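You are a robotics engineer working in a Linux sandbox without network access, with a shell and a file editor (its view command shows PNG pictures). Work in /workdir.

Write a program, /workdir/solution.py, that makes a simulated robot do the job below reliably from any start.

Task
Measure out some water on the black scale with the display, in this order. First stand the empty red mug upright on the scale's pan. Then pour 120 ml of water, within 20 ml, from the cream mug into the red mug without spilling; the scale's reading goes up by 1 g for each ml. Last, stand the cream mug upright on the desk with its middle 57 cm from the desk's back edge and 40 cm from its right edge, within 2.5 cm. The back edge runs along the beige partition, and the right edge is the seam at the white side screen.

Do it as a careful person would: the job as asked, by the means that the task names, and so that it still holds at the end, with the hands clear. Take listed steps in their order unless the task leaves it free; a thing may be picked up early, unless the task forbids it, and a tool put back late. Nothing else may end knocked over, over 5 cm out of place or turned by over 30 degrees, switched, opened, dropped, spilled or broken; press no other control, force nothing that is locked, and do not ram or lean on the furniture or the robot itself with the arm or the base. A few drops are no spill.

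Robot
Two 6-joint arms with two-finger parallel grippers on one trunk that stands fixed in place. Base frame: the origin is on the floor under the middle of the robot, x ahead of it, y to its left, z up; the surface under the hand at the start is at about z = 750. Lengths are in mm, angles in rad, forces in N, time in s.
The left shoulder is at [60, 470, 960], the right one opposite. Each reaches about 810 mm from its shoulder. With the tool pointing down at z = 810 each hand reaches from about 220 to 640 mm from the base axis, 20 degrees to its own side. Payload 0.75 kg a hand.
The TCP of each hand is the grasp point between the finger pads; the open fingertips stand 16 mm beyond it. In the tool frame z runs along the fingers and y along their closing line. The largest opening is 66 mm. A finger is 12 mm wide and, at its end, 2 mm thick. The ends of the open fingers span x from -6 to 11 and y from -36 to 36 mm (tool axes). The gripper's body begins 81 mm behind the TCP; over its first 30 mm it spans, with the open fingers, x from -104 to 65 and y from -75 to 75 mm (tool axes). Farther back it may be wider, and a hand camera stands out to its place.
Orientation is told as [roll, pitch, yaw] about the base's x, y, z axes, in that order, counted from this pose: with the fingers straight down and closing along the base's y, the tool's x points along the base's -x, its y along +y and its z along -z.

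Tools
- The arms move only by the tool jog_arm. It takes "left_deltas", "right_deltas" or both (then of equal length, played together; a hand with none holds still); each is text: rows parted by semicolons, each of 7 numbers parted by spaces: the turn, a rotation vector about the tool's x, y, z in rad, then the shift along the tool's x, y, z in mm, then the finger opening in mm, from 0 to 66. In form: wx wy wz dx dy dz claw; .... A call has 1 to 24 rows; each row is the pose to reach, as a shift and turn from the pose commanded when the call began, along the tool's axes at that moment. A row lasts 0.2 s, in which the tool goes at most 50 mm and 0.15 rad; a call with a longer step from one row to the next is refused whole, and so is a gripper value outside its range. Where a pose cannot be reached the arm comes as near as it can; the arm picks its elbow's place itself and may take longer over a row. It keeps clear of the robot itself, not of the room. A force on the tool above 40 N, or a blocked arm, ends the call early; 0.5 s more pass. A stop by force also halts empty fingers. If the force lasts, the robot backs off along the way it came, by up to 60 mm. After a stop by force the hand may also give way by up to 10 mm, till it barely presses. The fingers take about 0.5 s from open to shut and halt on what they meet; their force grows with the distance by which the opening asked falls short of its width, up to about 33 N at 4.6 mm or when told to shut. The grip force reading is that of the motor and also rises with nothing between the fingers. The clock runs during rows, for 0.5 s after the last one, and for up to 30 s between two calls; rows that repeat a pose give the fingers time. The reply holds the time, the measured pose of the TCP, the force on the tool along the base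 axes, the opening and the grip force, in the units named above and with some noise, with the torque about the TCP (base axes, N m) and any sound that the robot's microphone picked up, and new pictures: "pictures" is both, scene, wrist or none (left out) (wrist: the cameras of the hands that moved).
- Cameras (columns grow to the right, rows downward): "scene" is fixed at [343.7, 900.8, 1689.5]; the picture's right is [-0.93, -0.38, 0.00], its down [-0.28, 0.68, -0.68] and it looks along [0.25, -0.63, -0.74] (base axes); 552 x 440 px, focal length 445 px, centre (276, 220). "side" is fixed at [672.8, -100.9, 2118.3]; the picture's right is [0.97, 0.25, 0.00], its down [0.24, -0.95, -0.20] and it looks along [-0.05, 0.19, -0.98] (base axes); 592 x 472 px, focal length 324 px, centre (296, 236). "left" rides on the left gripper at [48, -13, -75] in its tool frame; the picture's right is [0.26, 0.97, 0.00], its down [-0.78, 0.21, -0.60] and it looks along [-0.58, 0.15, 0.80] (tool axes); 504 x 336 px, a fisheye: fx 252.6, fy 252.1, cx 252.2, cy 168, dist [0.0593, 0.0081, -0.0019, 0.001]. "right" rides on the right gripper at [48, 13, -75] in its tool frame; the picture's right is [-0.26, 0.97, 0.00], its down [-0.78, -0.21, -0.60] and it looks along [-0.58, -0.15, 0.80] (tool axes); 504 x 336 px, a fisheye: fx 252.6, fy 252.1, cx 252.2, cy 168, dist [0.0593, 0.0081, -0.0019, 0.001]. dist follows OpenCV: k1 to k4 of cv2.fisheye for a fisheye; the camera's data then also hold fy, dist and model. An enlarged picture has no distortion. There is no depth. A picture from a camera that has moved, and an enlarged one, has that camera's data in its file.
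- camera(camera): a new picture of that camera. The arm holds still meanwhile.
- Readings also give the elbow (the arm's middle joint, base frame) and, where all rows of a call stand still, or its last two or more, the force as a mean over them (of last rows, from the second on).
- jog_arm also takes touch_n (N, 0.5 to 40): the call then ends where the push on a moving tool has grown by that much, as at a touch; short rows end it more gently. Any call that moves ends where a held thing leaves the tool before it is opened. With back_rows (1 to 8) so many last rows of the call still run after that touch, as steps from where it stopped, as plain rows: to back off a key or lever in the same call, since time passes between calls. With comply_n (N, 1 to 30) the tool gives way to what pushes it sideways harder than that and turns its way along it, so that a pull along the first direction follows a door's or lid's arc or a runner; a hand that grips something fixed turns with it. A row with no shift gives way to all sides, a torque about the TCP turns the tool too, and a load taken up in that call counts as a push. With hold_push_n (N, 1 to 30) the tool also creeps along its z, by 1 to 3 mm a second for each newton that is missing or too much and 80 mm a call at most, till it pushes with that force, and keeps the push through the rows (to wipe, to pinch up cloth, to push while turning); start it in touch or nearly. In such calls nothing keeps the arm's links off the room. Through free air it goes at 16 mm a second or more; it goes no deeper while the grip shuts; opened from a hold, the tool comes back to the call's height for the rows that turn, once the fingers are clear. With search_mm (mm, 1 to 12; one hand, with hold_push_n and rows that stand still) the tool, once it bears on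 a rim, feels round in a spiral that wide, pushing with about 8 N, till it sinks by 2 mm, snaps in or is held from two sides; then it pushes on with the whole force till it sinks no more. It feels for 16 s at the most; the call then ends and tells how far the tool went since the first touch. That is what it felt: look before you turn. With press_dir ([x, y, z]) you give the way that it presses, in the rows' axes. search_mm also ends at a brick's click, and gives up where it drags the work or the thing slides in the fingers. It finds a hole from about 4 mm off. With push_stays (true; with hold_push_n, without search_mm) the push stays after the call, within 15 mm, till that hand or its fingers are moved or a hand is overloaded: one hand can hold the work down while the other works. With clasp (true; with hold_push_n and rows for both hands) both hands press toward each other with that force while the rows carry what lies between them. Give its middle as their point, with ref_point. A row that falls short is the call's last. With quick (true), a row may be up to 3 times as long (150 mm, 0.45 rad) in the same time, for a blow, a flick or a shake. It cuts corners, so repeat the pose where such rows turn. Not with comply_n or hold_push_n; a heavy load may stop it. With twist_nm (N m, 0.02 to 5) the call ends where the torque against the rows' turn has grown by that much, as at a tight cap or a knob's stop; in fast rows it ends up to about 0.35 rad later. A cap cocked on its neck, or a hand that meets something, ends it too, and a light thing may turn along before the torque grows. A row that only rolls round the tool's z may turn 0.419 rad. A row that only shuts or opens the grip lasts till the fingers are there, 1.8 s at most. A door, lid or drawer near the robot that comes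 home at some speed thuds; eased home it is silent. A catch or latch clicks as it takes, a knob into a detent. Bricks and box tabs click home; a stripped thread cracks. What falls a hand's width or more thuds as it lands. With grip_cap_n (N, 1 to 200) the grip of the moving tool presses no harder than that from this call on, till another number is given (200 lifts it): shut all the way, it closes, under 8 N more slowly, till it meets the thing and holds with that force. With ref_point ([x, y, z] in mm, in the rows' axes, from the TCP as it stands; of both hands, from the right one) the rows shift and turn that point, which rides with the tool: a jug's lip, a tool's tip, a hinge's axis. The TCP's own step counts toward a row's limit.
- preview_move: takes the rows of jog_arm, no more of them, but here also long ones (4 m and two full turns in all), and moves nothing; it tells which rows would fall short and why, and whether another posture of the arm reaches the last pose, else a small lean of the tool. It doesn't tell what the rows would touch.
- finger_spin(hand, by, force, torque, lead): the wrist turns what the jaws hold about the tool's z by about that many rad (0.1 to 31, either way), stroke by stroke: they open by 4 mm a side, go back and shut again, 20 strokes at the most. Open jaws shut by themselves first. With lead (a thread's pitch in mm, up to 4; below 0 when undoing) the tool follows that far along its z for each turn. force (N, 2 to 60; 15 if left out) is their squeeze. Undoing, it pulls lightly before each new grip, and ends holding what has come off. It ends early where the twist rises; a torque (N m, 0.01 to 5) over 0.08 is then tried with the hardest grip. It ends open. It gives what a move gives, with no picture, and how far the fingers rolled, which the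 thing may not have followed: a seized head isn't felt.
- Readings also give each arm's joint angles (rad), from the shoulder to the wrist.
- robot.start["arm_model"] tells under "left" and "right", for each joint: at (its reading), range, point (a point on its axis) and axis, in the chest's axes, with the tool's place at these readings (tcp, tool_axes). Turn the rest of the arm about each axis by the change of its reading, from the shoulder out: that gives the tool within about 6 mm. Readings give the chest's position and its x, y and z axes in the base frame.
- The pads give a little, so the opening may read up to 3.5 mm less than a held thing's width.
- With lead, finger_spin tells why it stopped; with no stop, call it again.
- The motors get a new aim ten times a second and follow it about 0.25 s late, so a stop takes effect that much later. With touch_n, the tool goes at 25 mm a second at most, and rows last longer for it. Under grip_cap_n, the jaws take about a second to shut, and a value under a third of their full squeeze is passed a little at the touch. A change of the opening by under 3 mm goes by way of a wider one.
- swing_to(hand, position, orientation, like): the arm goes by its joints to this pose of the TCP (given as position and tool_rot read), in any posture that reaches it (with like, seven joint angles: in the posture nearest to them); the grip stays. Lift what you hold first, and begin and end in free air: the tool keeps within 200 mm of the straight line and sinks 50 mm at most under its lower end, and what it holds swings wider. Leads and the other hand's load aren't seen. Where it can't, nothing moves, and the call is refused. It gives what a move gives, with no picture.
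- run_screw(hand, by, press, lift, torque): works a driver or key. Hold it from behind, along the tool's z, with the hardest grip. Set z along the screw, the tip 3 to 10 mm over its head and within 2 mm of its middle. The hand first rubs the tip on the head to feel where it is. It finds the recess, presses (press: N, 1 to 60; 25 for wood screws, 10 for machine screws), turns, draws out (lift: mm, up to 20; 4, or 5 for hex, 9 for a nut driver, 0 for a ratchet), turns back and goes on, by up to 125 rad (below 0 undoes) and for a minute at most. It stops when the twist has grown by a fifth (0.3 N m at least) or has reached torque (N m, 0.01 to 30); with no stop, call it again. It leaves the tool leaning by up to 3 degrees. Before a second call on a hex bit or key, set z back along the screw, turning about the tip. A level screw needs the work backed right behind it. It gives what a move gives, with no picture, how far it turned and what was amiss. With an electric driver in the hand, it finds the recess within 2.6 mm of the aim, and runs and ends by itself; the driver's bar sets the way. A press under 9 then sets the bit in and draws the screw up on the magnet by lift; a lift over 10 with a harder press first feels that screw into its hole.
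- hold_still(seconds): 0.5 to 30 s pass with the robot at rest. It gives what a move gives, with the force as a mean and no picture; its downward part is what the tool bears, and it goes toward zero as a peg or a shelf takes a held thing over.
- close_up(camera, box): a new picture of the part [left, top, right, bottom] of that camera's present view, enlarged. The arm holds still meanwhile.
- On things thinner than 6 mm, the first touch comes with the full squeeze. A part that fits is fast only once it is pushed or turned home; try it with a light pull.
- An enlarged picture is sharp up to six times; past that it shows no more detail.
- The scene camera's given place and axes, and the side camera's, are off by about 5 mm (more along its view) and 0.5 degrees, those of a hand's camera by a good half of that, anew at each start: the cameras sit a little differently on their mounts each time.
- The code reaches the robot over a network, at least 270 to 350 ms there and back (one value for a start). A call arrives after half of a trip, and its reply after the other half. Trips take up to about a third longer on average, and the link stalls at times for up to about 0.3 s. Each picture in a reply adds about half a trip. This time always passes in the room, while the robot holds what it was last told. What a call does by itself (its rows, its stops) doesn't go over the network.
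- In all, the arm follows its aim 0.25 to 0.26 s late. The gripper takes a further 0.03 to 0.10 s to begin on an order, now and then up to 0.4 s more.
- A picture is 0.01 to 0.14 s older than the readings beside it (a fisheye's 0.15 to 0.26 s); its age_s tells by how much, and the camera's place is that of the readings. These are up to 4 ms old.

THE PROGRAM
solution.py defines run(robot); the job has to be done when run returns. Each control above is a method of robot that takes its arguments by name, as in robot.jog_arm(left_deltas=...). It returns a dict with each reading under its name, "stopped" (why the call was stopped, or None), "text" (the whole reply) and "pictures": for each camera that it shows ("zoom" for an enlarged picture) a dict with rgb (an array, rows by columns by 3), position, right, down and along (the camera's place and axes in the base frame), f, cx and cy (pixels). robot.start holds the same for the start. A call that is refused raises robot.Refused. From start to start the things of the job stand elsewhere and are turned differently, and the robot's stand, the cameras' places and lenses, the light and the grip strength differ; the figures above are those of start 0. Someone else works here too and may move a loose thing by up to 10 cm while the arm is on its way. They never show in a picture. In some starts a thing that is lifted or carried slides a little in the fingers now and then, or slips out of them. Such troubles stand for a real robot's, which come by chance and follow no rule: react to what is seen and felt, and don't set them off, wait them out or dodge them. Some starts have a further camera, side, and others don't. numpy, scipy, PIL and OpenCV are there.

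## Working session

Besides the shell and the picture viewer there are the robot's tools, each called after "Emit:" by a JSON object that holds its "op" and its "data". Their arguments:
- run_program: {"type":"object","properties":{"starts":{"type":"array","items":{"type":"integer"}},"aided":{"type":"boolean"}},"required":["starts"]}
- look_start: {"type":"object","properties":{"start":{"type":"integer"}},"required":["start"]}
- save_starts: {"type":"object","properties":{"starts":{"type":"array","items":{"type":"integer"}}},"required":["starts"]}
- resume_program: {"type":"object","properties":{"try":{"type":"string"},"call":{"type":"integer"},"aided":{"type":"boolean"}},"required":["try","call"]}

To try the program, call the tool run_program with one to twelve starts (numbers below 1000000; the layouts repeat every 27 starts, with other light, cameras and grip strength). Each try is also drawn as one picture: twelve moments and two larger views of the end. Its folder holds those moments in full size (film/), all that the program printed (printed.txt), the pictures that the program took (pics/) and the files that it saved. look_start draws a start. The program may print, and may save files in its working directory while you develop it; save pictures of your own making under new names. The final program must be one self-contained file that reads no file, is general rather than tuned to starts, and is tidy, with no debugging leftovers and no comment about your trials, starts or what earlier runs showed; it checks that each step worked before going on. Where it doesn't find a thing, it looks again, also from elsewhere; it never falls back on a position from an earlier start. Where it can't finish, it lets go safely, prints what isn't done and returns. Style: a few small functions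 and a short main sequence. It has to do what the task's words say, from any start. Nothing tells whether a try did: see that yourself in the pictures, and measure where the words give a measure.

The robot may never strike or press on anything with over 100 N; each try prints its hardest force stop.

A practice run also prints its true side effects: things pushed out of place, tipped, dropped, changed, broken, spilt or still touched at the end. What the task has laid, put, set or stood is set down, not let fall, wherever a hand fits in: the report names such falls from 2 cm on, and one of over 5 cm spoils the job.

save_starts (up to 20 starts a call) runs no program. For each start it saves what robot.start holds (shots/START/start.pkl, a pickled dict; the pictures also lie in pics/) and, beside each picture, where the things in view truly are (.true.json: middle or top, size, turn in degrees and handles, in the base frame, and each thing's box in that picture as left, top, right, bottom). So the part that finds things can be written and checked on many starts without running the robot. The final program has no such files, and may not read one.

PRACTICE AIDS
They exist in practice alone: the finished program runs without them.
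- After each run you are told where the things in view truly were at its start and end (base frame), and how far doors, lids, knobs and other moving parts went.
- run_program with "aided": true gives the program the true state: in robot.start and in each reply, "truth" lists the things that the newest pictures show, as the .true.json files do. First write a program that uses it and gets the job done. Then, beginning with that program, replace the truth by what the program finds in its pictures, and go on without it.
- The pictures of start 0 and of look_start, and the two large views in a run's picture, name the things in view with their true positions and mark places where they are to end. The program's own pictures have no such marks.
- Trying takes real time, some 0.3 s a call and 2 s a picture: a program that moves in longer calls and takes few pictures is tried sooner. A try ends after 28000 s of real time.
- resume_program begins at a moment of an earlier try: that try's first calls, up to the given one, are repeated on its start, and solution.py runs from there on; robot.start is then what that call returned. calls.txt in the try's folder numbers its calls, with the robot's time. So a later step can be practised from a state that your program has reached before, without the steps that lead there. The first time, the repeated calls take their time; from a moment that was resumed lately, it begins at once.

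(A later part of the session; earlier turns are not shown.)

View /workdir/tmp/scene0.png

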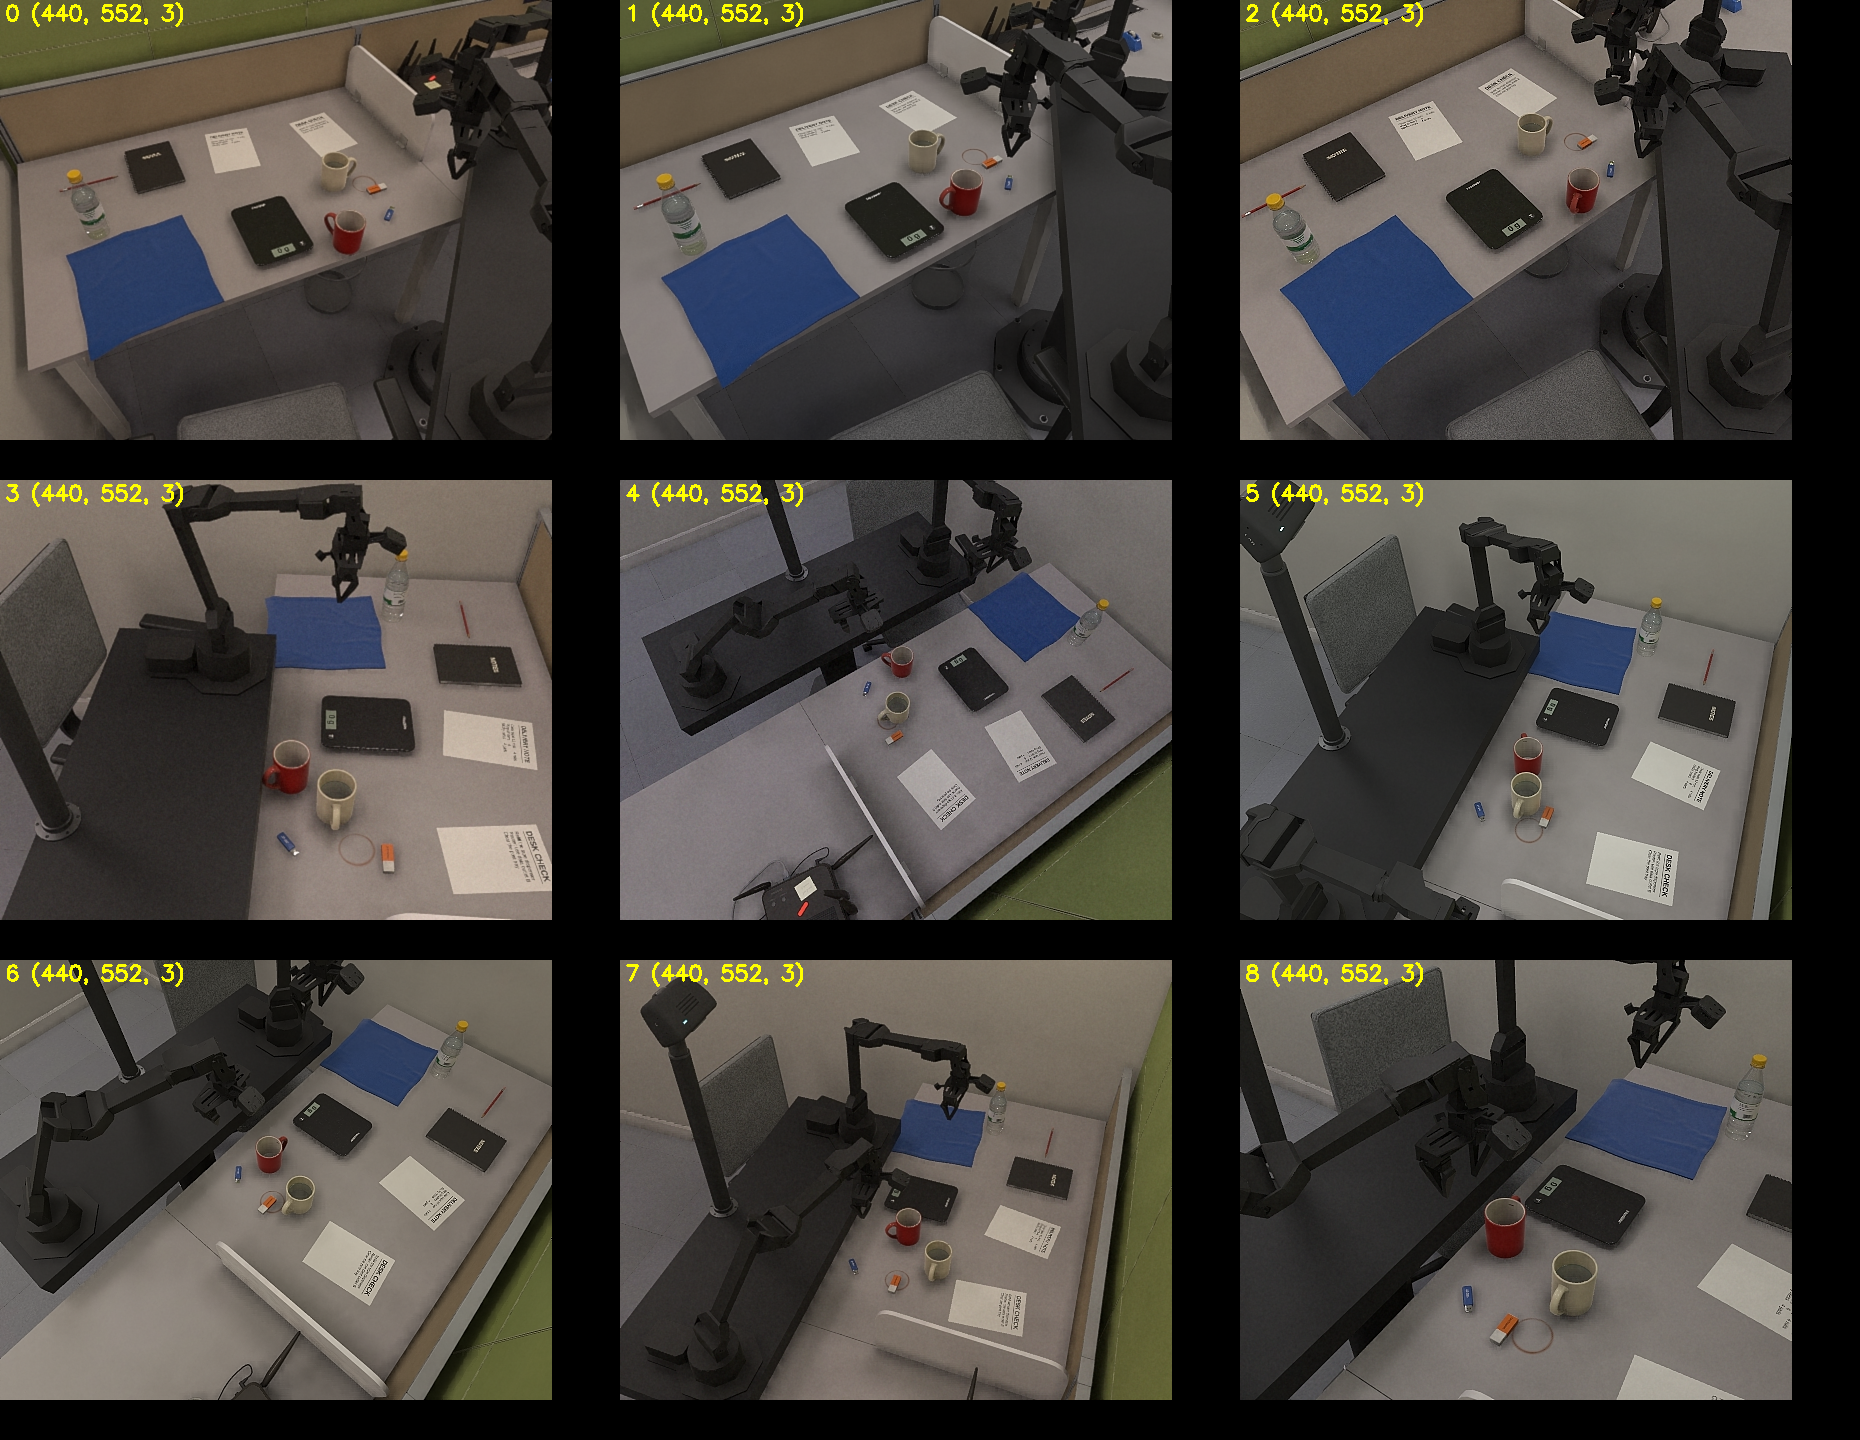

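View /workdir/tmp/scene1.png

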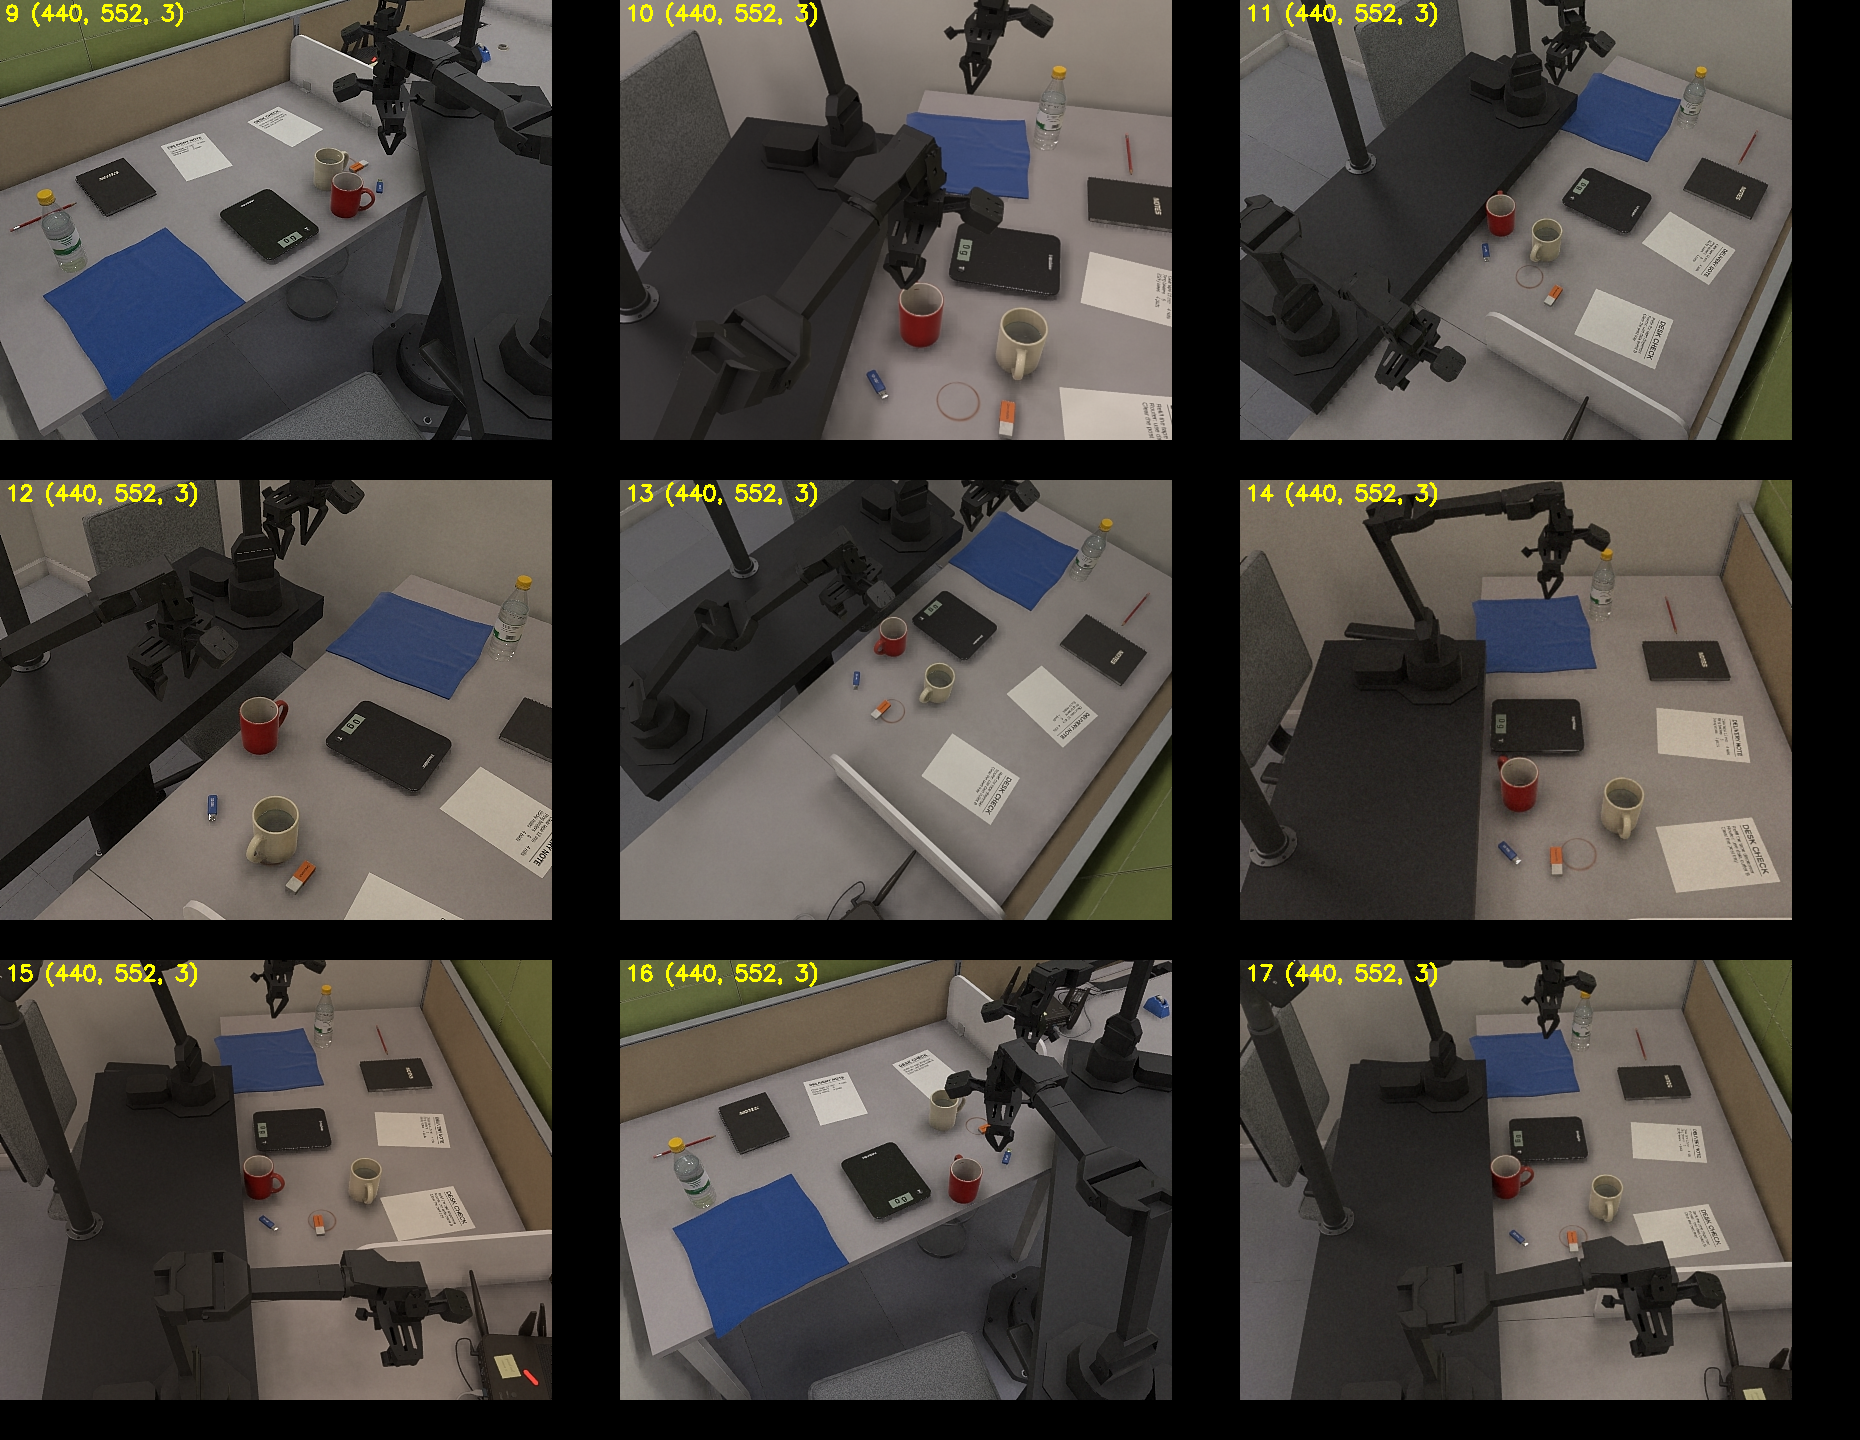

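View /workdir/tmp/scene2.png

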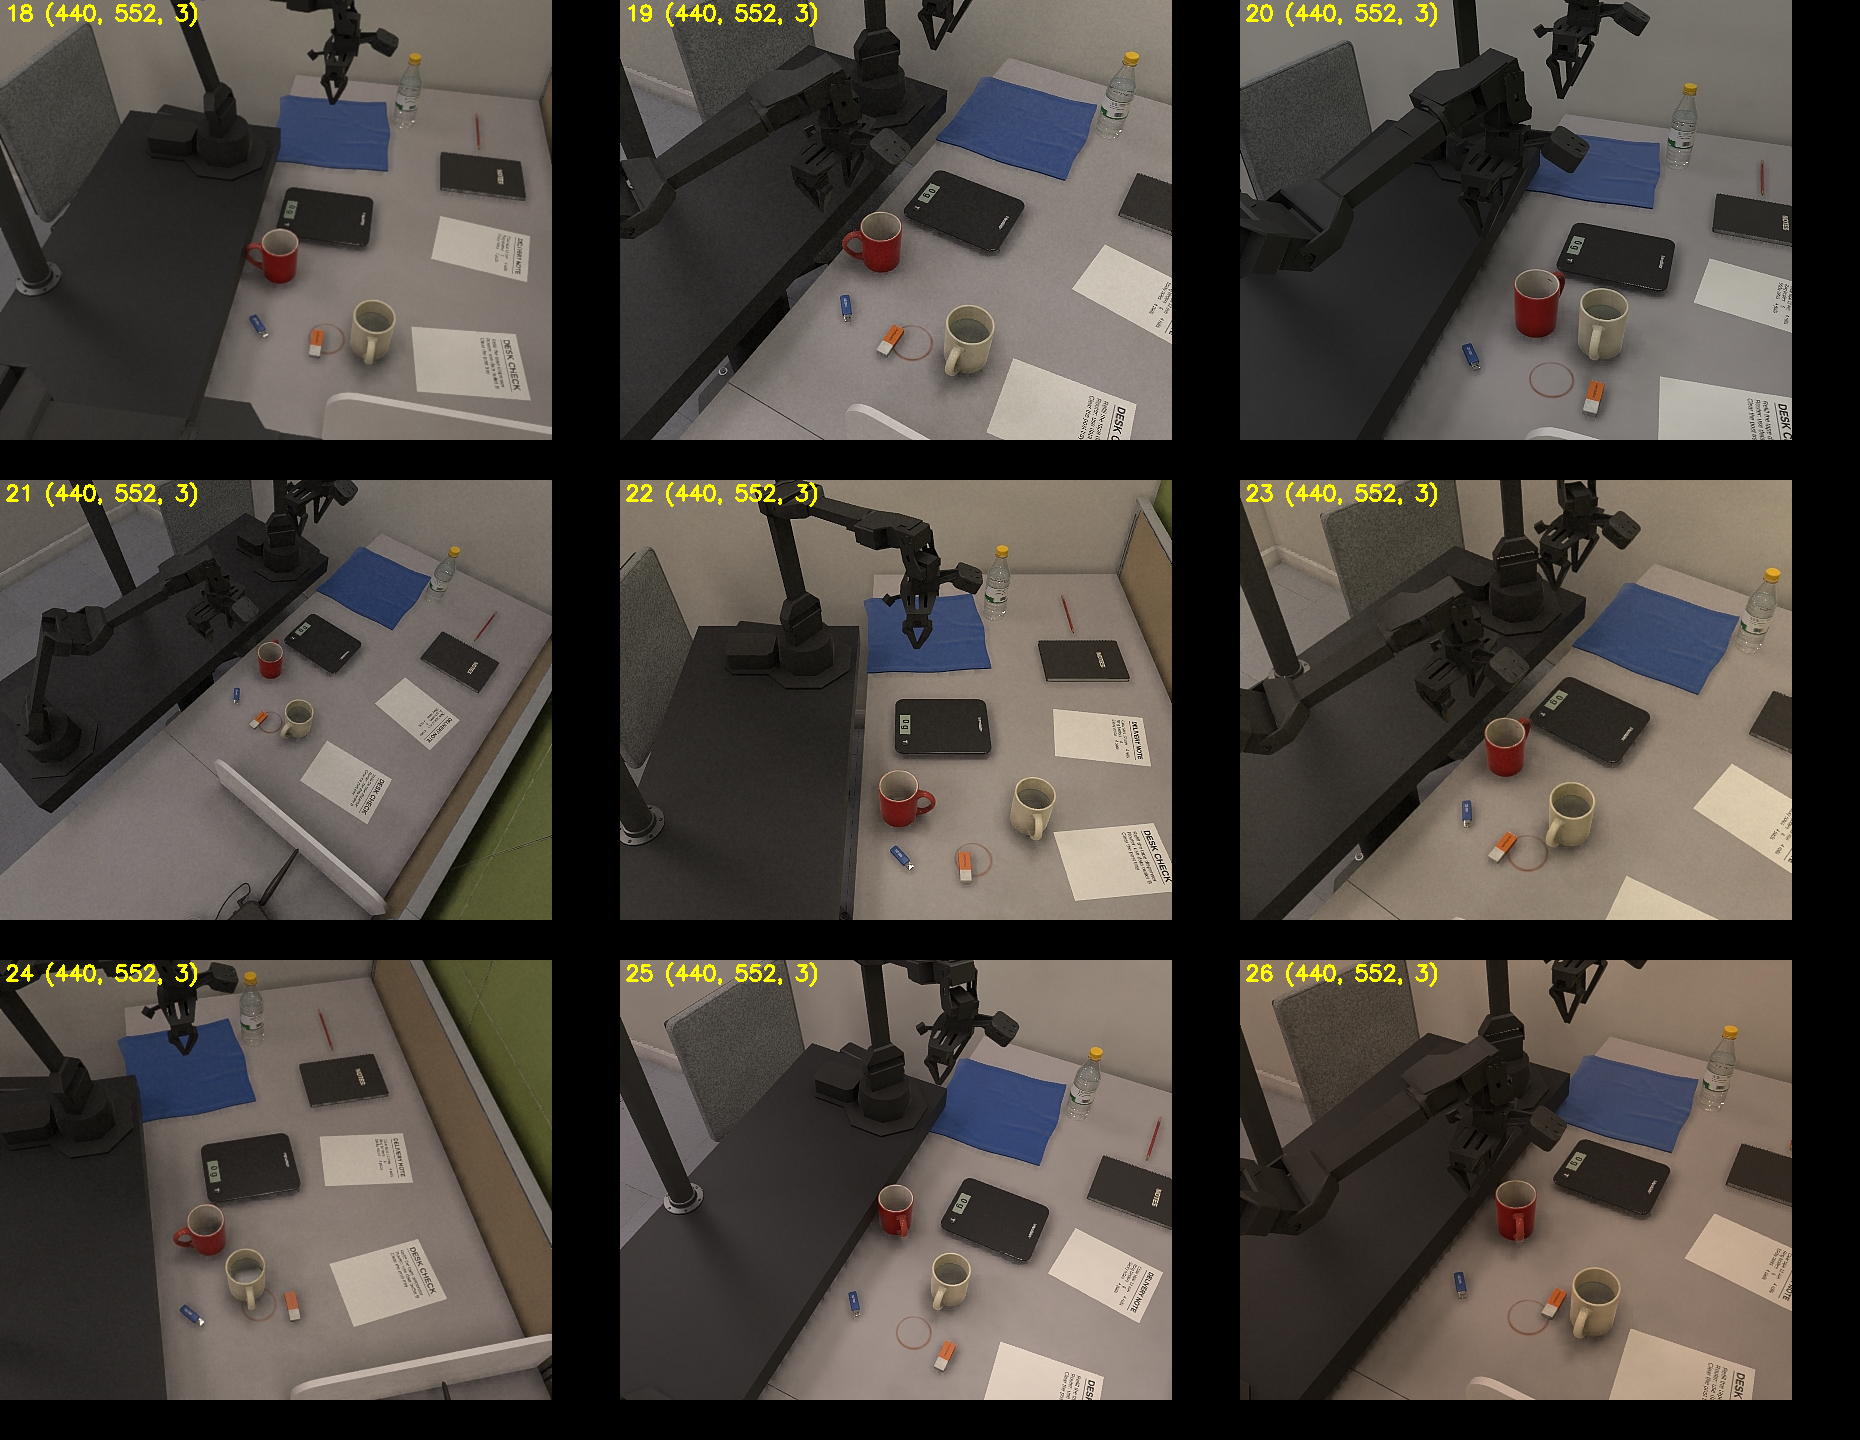

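Emit:
{"op": "look_start", "data": {"start": 3}}

```text
t: 0.0
left_position: [326.1, 441.9, 1099.4]
left_tool_rot: [0.0, 0.007, -0.002]
left_ft_force: [0.6, 0.4, 0.5]
left_wrist_torque: [-0.03, 0.04, 0.02]
left_opening: 65.9
left_grip_force: 0.1
left_joint angles: [0.106, -0.291, 0.0, 1.745, 0.002, 1.695, 0.103]
left_elbow: [31.1, 472.8, 1263.9]
right_position: [396.5, -469.8, 1094.9]
right_tool_rot: [-0.001, 0.011, -0.002]
right_ft_force: [0.5, 0.6, -0.3]
right_wrist_torque: [0.0, 0.05, -0.01]
right_opening: 65.9
right_grip_force: 0.0
right_joint angles: [0.002, -0.063, 0.0, 1.529, -0.002, 1.688, 0.002]
right_elbow: [100.1, -469.9, 1262.9]
chest position: [-0.0, -0.1, 959.8]
chest axes: [[1.0, 0.0, 0.0], [0.0, 1.0, 0.0], [0.0, 0.0, 1.0]]
pictures: runs/003_start3/pics/000_scene.png, runs/003_start3/pics/000_right.png, runs/003_start3/pics/000_left.png, runs/003_start3/pics/000_side.png
```

```bash
cd /workdir; python3 - <<'E'
import pickle,cv2,numpy as np
for s in range(34):
    st=pickle.load(open(f'/workdir/shots/{s}/start.pkl','rb'))
    p=st['pictures'].get('side')
    print(s, None if p is None else (p['position'],p['f'],p['rgb'].shape), st['pictures']['left']['f'],st['pictures']['left']['cx'],st['pictures']['left']['dist'])
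ims=[]
for s in [3,4,5,7,8,10,11,14,15]:
    st=pickle.load(open(f'/workdir/shots/{s}/start.pkl','rb'))
    im=st['pictures']['side']['rgb'][:,:,::-1]
    c=np.zeros((480,620,3),np.uint8); c[:min(480,im.shape[0]),:min(620,im.shape[1])]=im[:480,:620]
    cv2.putText(c,f'{s}',(5,20),0,0.7,(0,255,255),2)
    ims.append(c)
cv2.imwrite(f'/workdir/tmp/side.png',np.vstack([np.hstack(ims[i*3:i*3+3]) for i in range(3)]))
E
```

```text
0 (array([ 672.8, -100.9, 2118.3]), 323.5, (472, 592, 3)) 252.6 252.2 [ 0.0593  0.0081 -0.0019  0.001 ]
1 (array([1045.3,  315.2, 2040.1]), 407.9, (472, 592, 3)) 252.6 252.2 [ 0.0593  0.0081 -0.0019  0.001 ]
2 (array([ 799.5,  244.6, 2116. ]), 370.8, (472, 592, 3)) 252.6 252.2 [ 0.0593  0.0081 -0.0019  0.001 ]
3 (array([ 810.8,  -65. , 2106.6]), 448.6, (472, 592, 3)) 252.6 252.2 [ 0.0593  0.0081 -0.0019  0.001 ]
4 (array([ 763.7,  398.1, 2120. ]), 505.1, (472, 592, 3)) 252.6 252.2 [ 0.0593  0.0081 -0.0019  0.001 ]
5 (array([ 728.3,  123.7, 2145.1]), 435.2, (472, 592, 3)) 252.6 252.2 [ 0.0593  0.0081 -0.0019  0.001 ]
6 (array([ 772.4,  625.2, 2069.6]), 509.7, (472, 592, 3)) 252.6 252.2 [ 0.0593  0.0081 -0.0019  0.001 ]
7 (array([ 788. ,  379.2, 2083.9]), 532.0, (472, 592, 3)) 252.6 252.2 [ 0.0593  0.0081 -0.0019  0.001 ]
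8 (array([ 149.7,  490.7, 2095.5]), 373.7, (472, 592, 3)) 252.6 252.2 [ 0.0593  0.0081 -0.0019  0.001 ]
9 (array([ 848.2, -406.7, 2046.7]), 440.1, (472, 592, 3)) 252.6 252.2 [ 0.0593  0.0081 -0.0019  0.001 ]
10 (array([ 772.6,  147.2, 2068.4]), 426.9, (472, 592, 3)) 252.6 252.2 [ 0.0593  0.0081 -0.0019  0.001 ]
11 (array([ 671.3,  -21.5, 2130.9]), 385.3, (472, 592, 3)) 252.6 252.2 [ 0.0593  0.0081 -0.0019  0.001 ]
12 (array([ 773.3,  372.5, 2123.5]), 523.1, (472, 592, 3)) 252.6 252.2 [ 0.0593  0.0081 -0.0019  0.001 ]
13 (array([ 882.1,  401.9, 2069.3]), 516.0, (472, 592, 3)) 252.6 252.2 [ 0.0593  0.0081 -0.0019  0.001 ]
14 (array([ 455. ,   86.4, 2198.4]), 430.0, (472, 592, 3)) 252.6 252.2 [ 0.0593  0.0081 -0.0019  0.001 ]
15 (array([ 724. ,  -27. , 2140.2]), 418.2, (472, 592, 3)) 252.6 252.2 [ 0.0593  0.0081 -0.0019  0.001 ]
16 (array([ 863.6,   35.3, 2132.2]), 467.1, (472, 592, 3)) 252.6 252.2 [ 0.0593  0.0081 -0.0019  0.001 ]
17 (array([ 685.4,   28.8, 2131.9]), 460.4, (472, 592, 3)) 252.6 252.2 [ 0.0593  0.0081 -0.0019  0.001 ]
18 (array([ 601.5, -130.5, 2138.1]), 423.0, (472, 592, 3)) 252.6 252.2 [ 0.0593  0.0081 -0.0019  0.001 ]
19 (array([ 748.8,  624.7, 2082.4]), 519.6, (472, 592, 3)) 252.6 252.2 [ 0.0593  0.0081 -0.0019  0.001 ]
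20 (array([ 692. ,  -19.8, 2044.8]), 360.6, (472, 592, 3)) 252.6 252.2 [ 0.0593  0.0081 -0.0019  0.001 ]
21 (array([ 672.3,  538.3, 2110.3]), 524.2, (472, 592, 3)) 252.6 252.2 [ 0.0593  0.0081 -0.0019  0.001 ]
22 (array([ 666.3,   16.9, 2149.6]), 362.0, (472, 592, 3)) 252.6 252.2 [ 0.0593  0.0081 -0.0019  0.001 ]
23 (array([ 726.6,  244.6, 2112. ]), 428.6, (472, 592, 3)) 252.6 252.2 [ 0.0593  0.0081 -0.0019  0.001 ]
24 (array([  63.5,   69. , 2119.8]), 427.8, (472, 592, 3)) 252.6 252.2 [ 0.0593  0.0081 -0.0019  0.001 ]
25 (array([ 248.7,  -41.2, 2142.4]), 584.9, (472, 592, 3)) 252.6 252.2 [ 0.0593  0.0081 -0.0019  0.001 ]
26 (array([ 545.9,   85.6, 2102. ]), 329.0, (472, 592, 3)) 252.6 252.2 [ 0.0593  0.0081 -0.0019  0.001 ]
27 (array([ 913.8, -257.7, 2076.7]), 479.5, (472, 592, 3)) 252.6 252.2 [ 0.0593  0.0081 -0.0019  0.001 ]
28 (array([ 849.3, -389.7, 2052.1]), 451.2, (472, 592, 3)) 252.6 252.2 [ 0.0593  0.0081 -0.0019  0.001 ]
29 (array([ 804.6, -103.8, 2130.1]), 509.5, (472, 592, 3)) 252.6 252.2 [ 0.0593  0.0081 -0.0019  0.001 ]
30 (array([ 831.7,  118.2, 2134.3]), 436.8, (472, 592, 3)) 252.6 252.2 [ 0.0593  0.0081 -0.0019  0.001 ]
31 (array([ 836.9,  391.5, 2102.2]), 516.7, (472, 592, 3)) 252.6 252.2 [ 0.0593  0.0081 -0.0019  0.001 ]
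32 (array([  42.5,  -83.5, 2082. ]), 468.1, (472, 592, 3)) 252.6 252.2 [ 0.0593  0.0081 -0.0019  0.001 ]
33 (array([ 427.7,  294.3, 2133.4]), 344.3, (472, 592, 3)) 252.6 252.2 [ 0.0593  0.0081 -0.0019  0.001 ]
```

View /workdir/tmp/side.png

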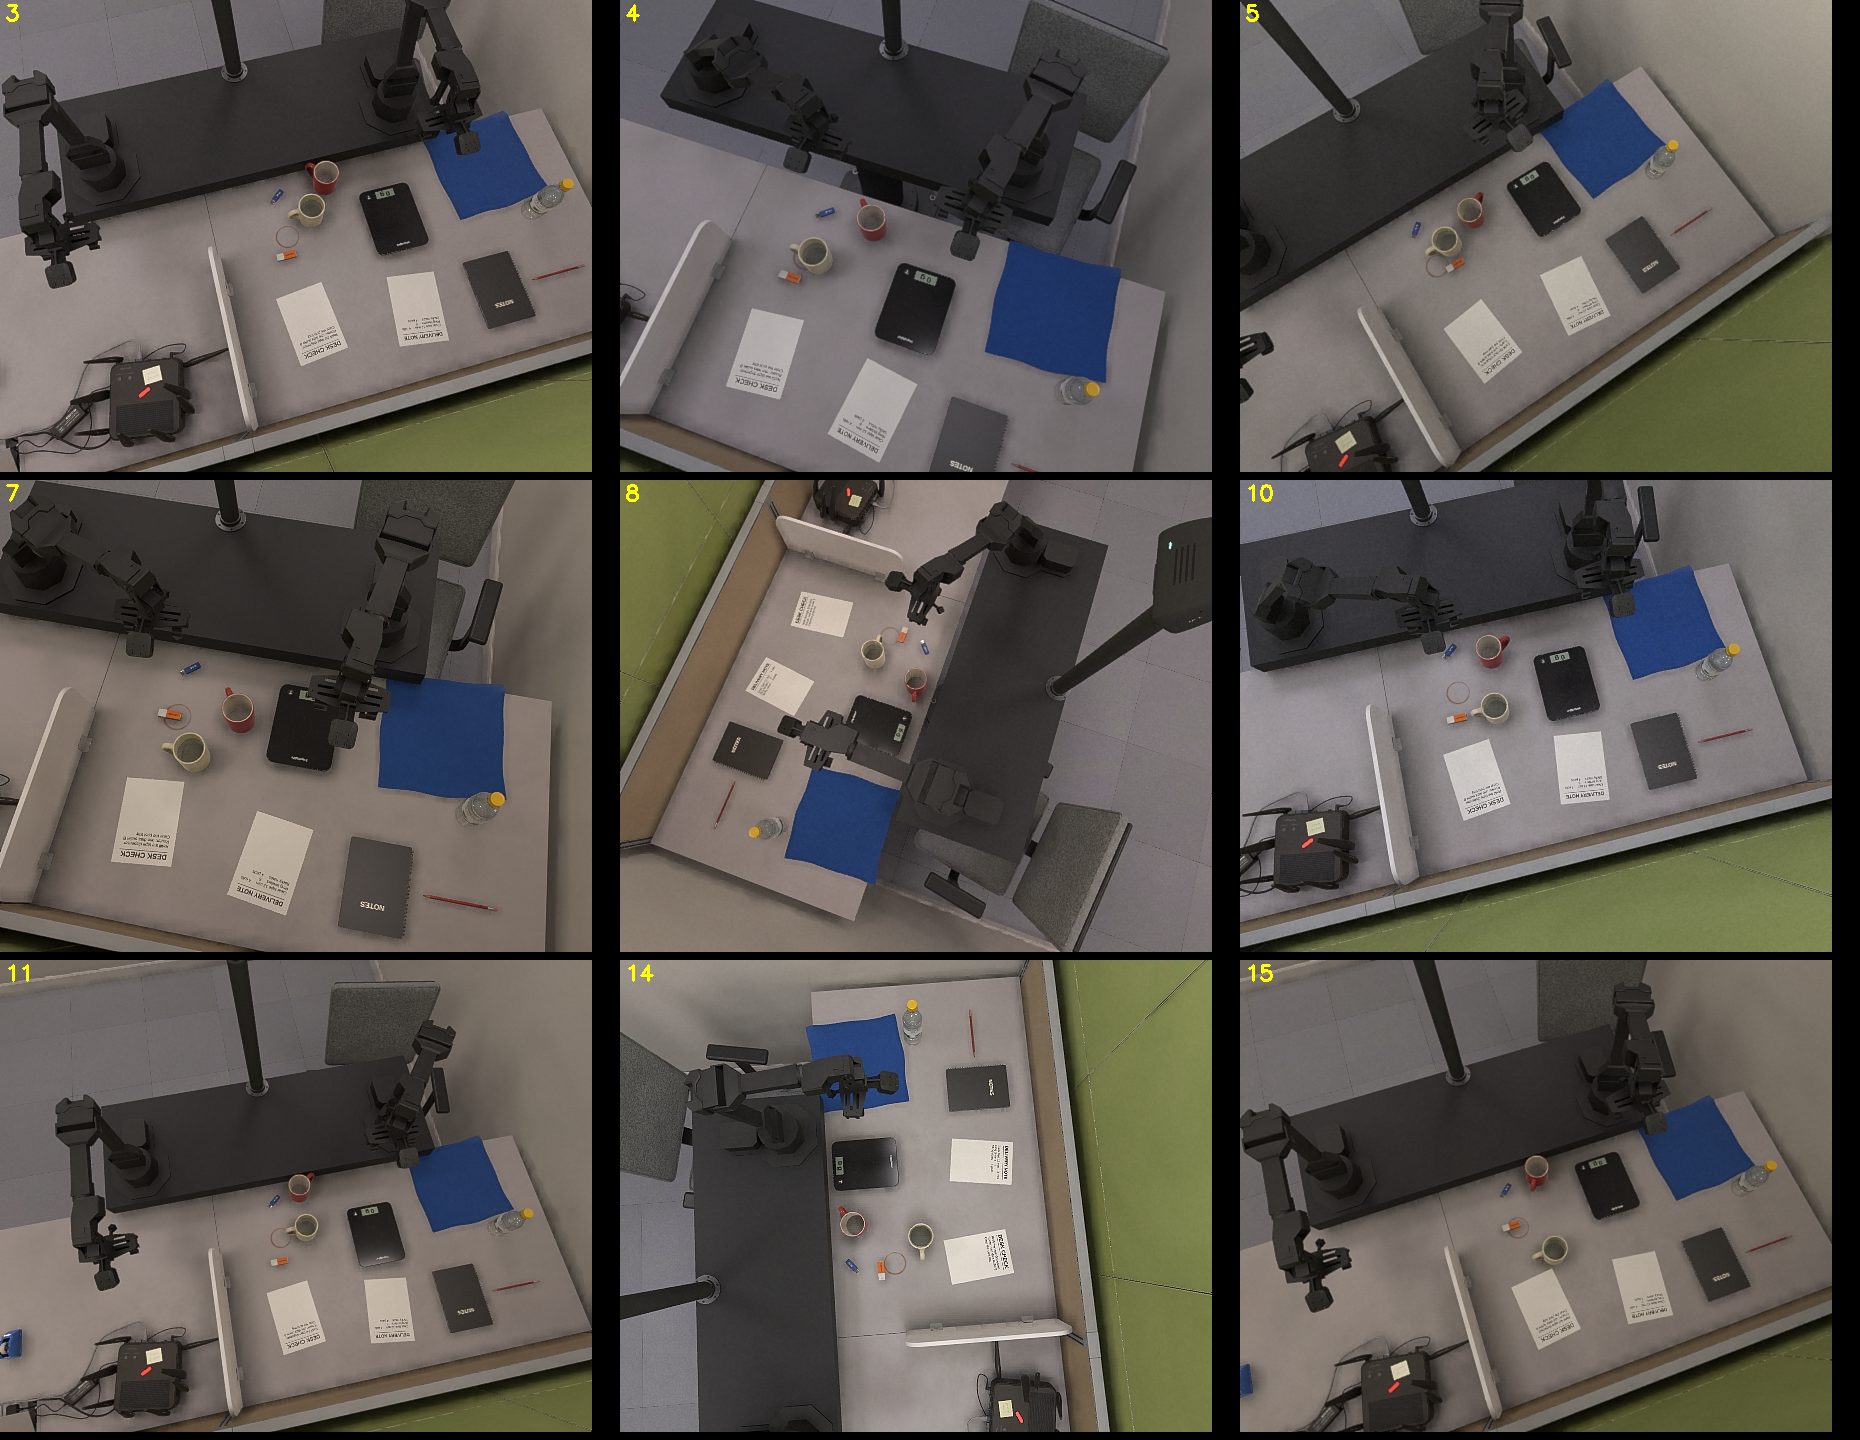

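View /workdir/runs/003_start3/pics/000_side.png

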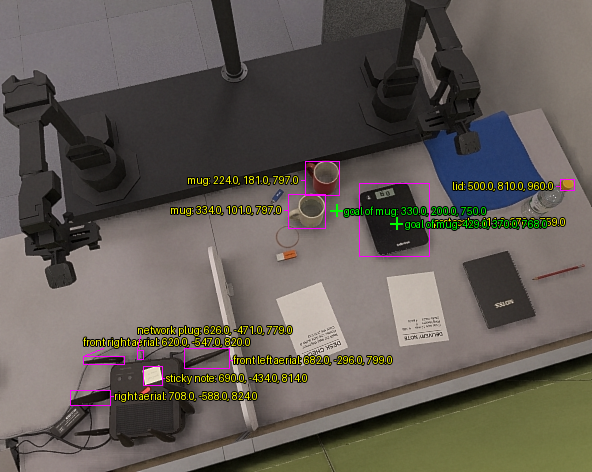

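```bash
cd /workdir; cat > dev/base.py <<'E'
import numpy as np, cv2, pickle
from scipy.spatial.transform import Rotation as Rot
DOWN = np.diag([-1.0, 1.0, -1.0])
UP = np.array([0.0, 0.0, 1.0])
def unit(v): return np.asarray(v, float) / np.linalg.norm(v)
def turn(v): return Rot.from_rotvec(v).as_matrix()
def heading(a): return np.array([np.cos(a), np.sin(a), 0.0])
def pose_of(r, hand): return np.array(r[hand + '_position']), Rot.from_euler('xyz', r[hand + '_tool_rot']).as_matrix() @ DOWN
def rpy(R): return Rot.from_matrix(R @ DOWN).as_euler('xyz')
def project(pic, pts):
    q = (np.asarray(pts, float) - pic['position']) @ np.array([pic['right'], pic['down'], pic['along']]).T
    r = np.hypot(q[..., 0], q[..., 1]) + 1e-9
    if pic.get('model') == 'fisheye':
        t = np.arctan2(r, q[..., 2]); k = pic['dist']
        s = t * (1 + k[0]*t**2 + k[1]*t**4 + k[2]*t**6 + k[3]*t**8) / r
    else:
        s = 1 / np.maximum(q[..., 2], 1e-3)
    return np.stack([pic['cx'] + pic['f'] * s * q[..., 0], pic['cy'] + pic.get('fy', pic['f']) * s * q[..., 1]], -1)
def zoom(robot, pic, cam, pt, size):
    c = project(pic, pt); h = size * pic['f'] / np.linalg.norm(np.asarray(pt) - pic['position']) / 2
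    H, W = pic['rgb'].shape[:2]
    box = [int(max(0, c[0]-h)), int(max(0, c[1]-h)), int(min(W, c[0]+h)), int(min(H, c[1]+h))]
    return robot.close_up(camera=cam, box=box)
def brief(r, hand):
    return f"t{r['t']:.1f} p{r[hand+'_position']} r{r[hand+'_tool_rot']} F{r[hand+'_ft_force']} T{r[hand+'_wrist_torque']} o{r[hand+'_opening']} g{r[hand+'_grip_force']} q{r[hand+'_joint angles']} {r['stopped']}"
class Hand:
    def __init__(s, robot, name):
        s.robot, s.name = robot, name
        s.p, s.R = pose_of(robot.start, name); s.claw = 66
    def swing(s, p, R):
        r = s.robot.swing_to(hand=s.name, position=[float(v) for v in p], orientation=[float(v) for v in rpy(R)])
        s.p, s.R = np.array(p, float), R
        print('swing', np.round(p), np.round(rpy(R), 3), brief(r, s.name)); return r
    def rows(s, poses, claw=None, **kw):
        if claw is not None: s.claw = claw
        for i in range(0, len(poses), 24):
            ch = poses[i:i+24]
            txt = '; '.join(' '.join(f'{v:.4f}' for v in [*Rot.from_matrix(s.R.T @ R).as_rotvec(), *(s.R.T @ (p - s.p)), s.claw]) for p, R in ch)
            r = s.robot.jog_arm(**{s.name + '_deltas': txt}, **kw)
            s.p, s.R = ch[-1]
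            print('jog', np.round(s.p), np.round(rpy(s.R), 3), brief(r, s.name))
            if r['stopped']: print(r['text']); break
        return r
    def go(s, p, R=None, step=20, rstep=0.08, claw=None, **kw):
        R = s.R if R is None else R; p = np.array(p, float)
        w = Rot.from_matrix(R @ s.R.T).as_rotvec()
        n = int(max(1, np.ceil(np.linalg.norm(p - s.p) / step), np.ceil(np.linalg.norm(w) / rstep)))
        return s.rows([(s.p + (p - s.p) * k / n, turn(w * k / n) @ s.R) for k in range(1, n + 1)], claw, **kw)
def tool(az, lean):
    return turn(UP * az) @ turn([0, -lean, 0]) @ DOWN
def mugs(truth):
    out = []
    for t in truth:
        if t['name'] == 'mug':
            d = heading(np.radians(t['yaw'])); out.append((np.array(t['centre']) - 19 * d, t['yaw']))
    return out
E
cat > dev/e1.py <<'E'
def run(robot):
    st = robot.start
    print(st['truth'])
    pan = np.array([t for t in st['truth'] if t['name'] == 'post scale pan'][0]['top'])
    ms = mugs(st['truth']); ms.sort(key=lambda m: m[1] == -90)
    red, cream = ms[0][0], ms[1][0]
    for cam in ('scene', 'side'):
        for pt, size in ((pan + [-104, 0, 0], 110), (pan, 300), (cream, 170), (red, 170)):
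            r = zoom(robot, st['pictures'][cam], cam, pt, size)
            print({k: (v if k != 'rgb' else v.shape) for k, v in r['pictures']['zoom'].items()})
    print(r['text'])
    L = Hand(robot, 'left')
    d = cream - [60, 470, 0]; az = np.arctan2(d[1], d[0])
    R = tool(az, np.radians(30))
    g = cream + 37 * heading(az + np.pi / 2); g[2] = 825
    r = L.swing(g - R[:, 2] * 110, R); print(r['text'])
    r = L.go(g - R[:, 2] * 100, pictures='both'); print(r['text'])
    for cam in ('scene', 'side'):
        zoom(robot, st['pictures'][cam], cam, g - R[:, 2] * 120, 350)
    r = L.go(g - R[:, 2] * 55, claw=40, pictures='wrist')
    r = L.go(g, step=10, pictures='wrist')
    r = L.go(g, claw=0, pictures='wrist')
    zoom(robot, st['pictures']['scene'], 'scene', g, 250)
    r = L.go(g + [0, 0, 60], step=10, pictures='both'); print(r['truth'])
    zoom(robot, st['pictures']['scene'], 'scene', g + [0, 0, 30], 250)
    r = robot.hold_still(seconds=3); print(r['text'])
    r = L.go(L.p, pictures='both'); print(r['truth'])
    r = L.go(g + [0, 0, -10], step=5, touch_n=4, pictures='both'); print(r['text'], r['truth'])
E
cat dev/base.py dev/e1.py > solution.py
```

```text
(no output)
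```

Emit:
{"op": "run_program", "data": {"starts": [4], "aided": true}}

```text
start 4: the program ran to its end; ended at 26 s after 21 calls; force stops 0; side effects: none; picture: runs/004_start4/film.png
truly, at the start (base frame, mm): mug middle [327.0, 119.0, 797.0], turned -136.0 degrees; post scale pan top [537.0, 320.0, 768.0], turned -90.0 degrees; mug middle [480.0, 1.0, 797.0], turned -90.0 degrees; spare desk top [610.0, 360.0, 750.0], turned -90.0 degrees; usb stick middle [340.0, -20.0, 754.0], turned -50.0 degrees; post scale tare button middle [433.0, 265.0, 769.0], slid to -0.0 (shut 0.0, open 2.0); post scale middle [519.0, 320.0, 759.0], turned -90.0 degrees; eraser middle [549.0, -40.0, 756.0], turned -90.0 degrees
truly, at the end (base frame, mm): mug middle [327.0, 119.0, 797.0], turned -136.0 degrees; post scale pan top [537.0, 320.0, 768.0], turned -90.0 degrees; mug middle [491.0, -13.0, 797.0], turned -103.0 degrees; spare desk top [610.0, 360.0, 750.0], turned -90.0 degrees; eraser middle [549.0, -40.0, 756.0], turned -90.0 degrees; usb stick middle [340.0, -20.0, 754.0], turned -50.0 degrees; post scale tare button middle [433.0, 265.0, 769.0], slid to -0.0 (shut 0.0, open 2.0); post scale middle [519.0, 320.0, 759.0], turned -90.0 degrees; memo sheet middle [760.0, -20.0, 750.0], its own corners [[648.0, 43.0, 750.0], [663.0, -105.0, 750.0], [872.0, -83.0, 751.0], [857.0, 65.0, 751.0]], 100% lying open; delivery note middle [800.0, 300.0, 750.0], its own corners [[706.0, 388.0, 750.0], [686.0, 241.0, 750.0], [894.0, 212.0, 750.0], [914.0, 359.0, 750.0]], 100% lying open
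truly, parts that move: post scale tare button slides from 0 (shut) to 2 (open) mm: -0 at the start, -0 to -0 on the way, -0 at the end
ning: 0.0
left_grip_force: 22.6
left_joint angles: [0.749, 0.717, 0.0, 1.243, 0.058, 0.702, -0.11]
left_elbow: [237.1, 304.7, 1147.0]
right_position: [289.7, 6.8, 1056.0]
right_tool_rot: [0.0, -0.004, 0.0]
right_ft_force: [-1.8, -5.8, -1.2]
right_wrist_torque: [0.44, -0.12, 0.05]
right_opening: 66.0
right_grip_force: 0.0
right_joint angles: [1.122, 0.846, 0.0, 0.234, -0.003, 2.059, 1.121]
right_elbow: [174.0, -231.9, 1114.0]
left joints allow a turn about the tool's z of: [2.967, -3.142]
chest position: [-0.2, -0.0, 959.9]
chest axes: [[1.0, 0.0, 0.0], [0.0, 1.0, 0.0], [0.0, 0.0, 1.0]]
stopped in row 2 (left hand): the force on the tool changed by as much as was asked; the commanded pose now lies on the row's line, as far along as the tool got [{'name': 'mug', 'centre': [327.0, 119.0, 797.0], 'size': [116.0, 78.0, 95.0], 'yaw': -136.0, 'tilt': 0, 'foot_top_z': [750.0, 845.0], 'handles': [[288.0, 82.0, 805.0]]}, {'name': 'post scale pan', 'top': [537.0, 320.0, 768.0], 'size': [146.0, 140.0], 'yaw': -90.0}, {'name': 'mug', 'centre': [491.0, -13.0, 797.0], 'size': [116.0, 78.0, 95.0], 'yaw': -103.0, 'tilt': 0, 'foot_top_z': [750.0, 845.0], 'handles': [[479.0, -65.0, 805.0]]}, {'name': 'spare desk', 'top': [610.0, 360.0, 750.0], 'size': [1100.0, 660.0], 'yaw': -90.0}, {'name': 'eraser', 'centre': [549.0, -40.0, 756.0], 'size': [62.0, 22.0, 12.0], 'yaw': -90.0, 'tilt': 0, 'foot_top_z': [750.0, 762.0]}, {'name': 'usb stick', 'centre': [340.0, -20.0, 754.0], 'size': [58.0, 18.0, 9.0], 'yaw': -50.0, 'tilt': 0, 'foot_top_z': [750.0, 759.0]}, {'name': 'post scale tare button', 'centre': [433.0, 265.0, 769.0], 'handles': [[433.0, 265.0, 771.0]], 'moves':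 'slides', 'axis': [0.0, 0.0, -1.0], 'now': -0.0, 'shut_open': [0.0, 2.0]}, {'name': 'post scale', 'centre': [519.0, 320.0, 759.0], 'size': [170.0, 220.0, 18.0], 'yaw': -90.0, 'tilt': 0, 'foot_top_z': [750.0, 768.0]}, {'name': 'memo sheet', 'centre': [760.0, -20.0, 750.0], 'corners': [[872.0, -83.0, 751.0], [857.0, 65.0, 751.0], [648.0, 43.0, 750.0], [663.0, -105.0, 750.0]], 'top_z': 751.0, 'own_corners': [[648.0, 43.0, 750.0], [663.0, -105.0, 750.0], [872.0, -83.0, 751.0], [857.0, 65.0, 751.0]], 'lies_open': 1.0}, {'name': 'delivery note', 'centre': [800.0, 300.0, 750.0], 'corners': [[914.0, 359.0, 750.0], [706.0, 388.0, 750.0], [686.0, 241.0, 750.0], [894.0, 212.0, 750.0]], 'top_z': 751.0, 'own_corners': [[706.0, 388.0, 750.0], [686.0, 241.0, 750.0], [894.0, 212.0, 750.0], [914.0, 359.0, 750.0]], 'lies_open': 1.0}]
```

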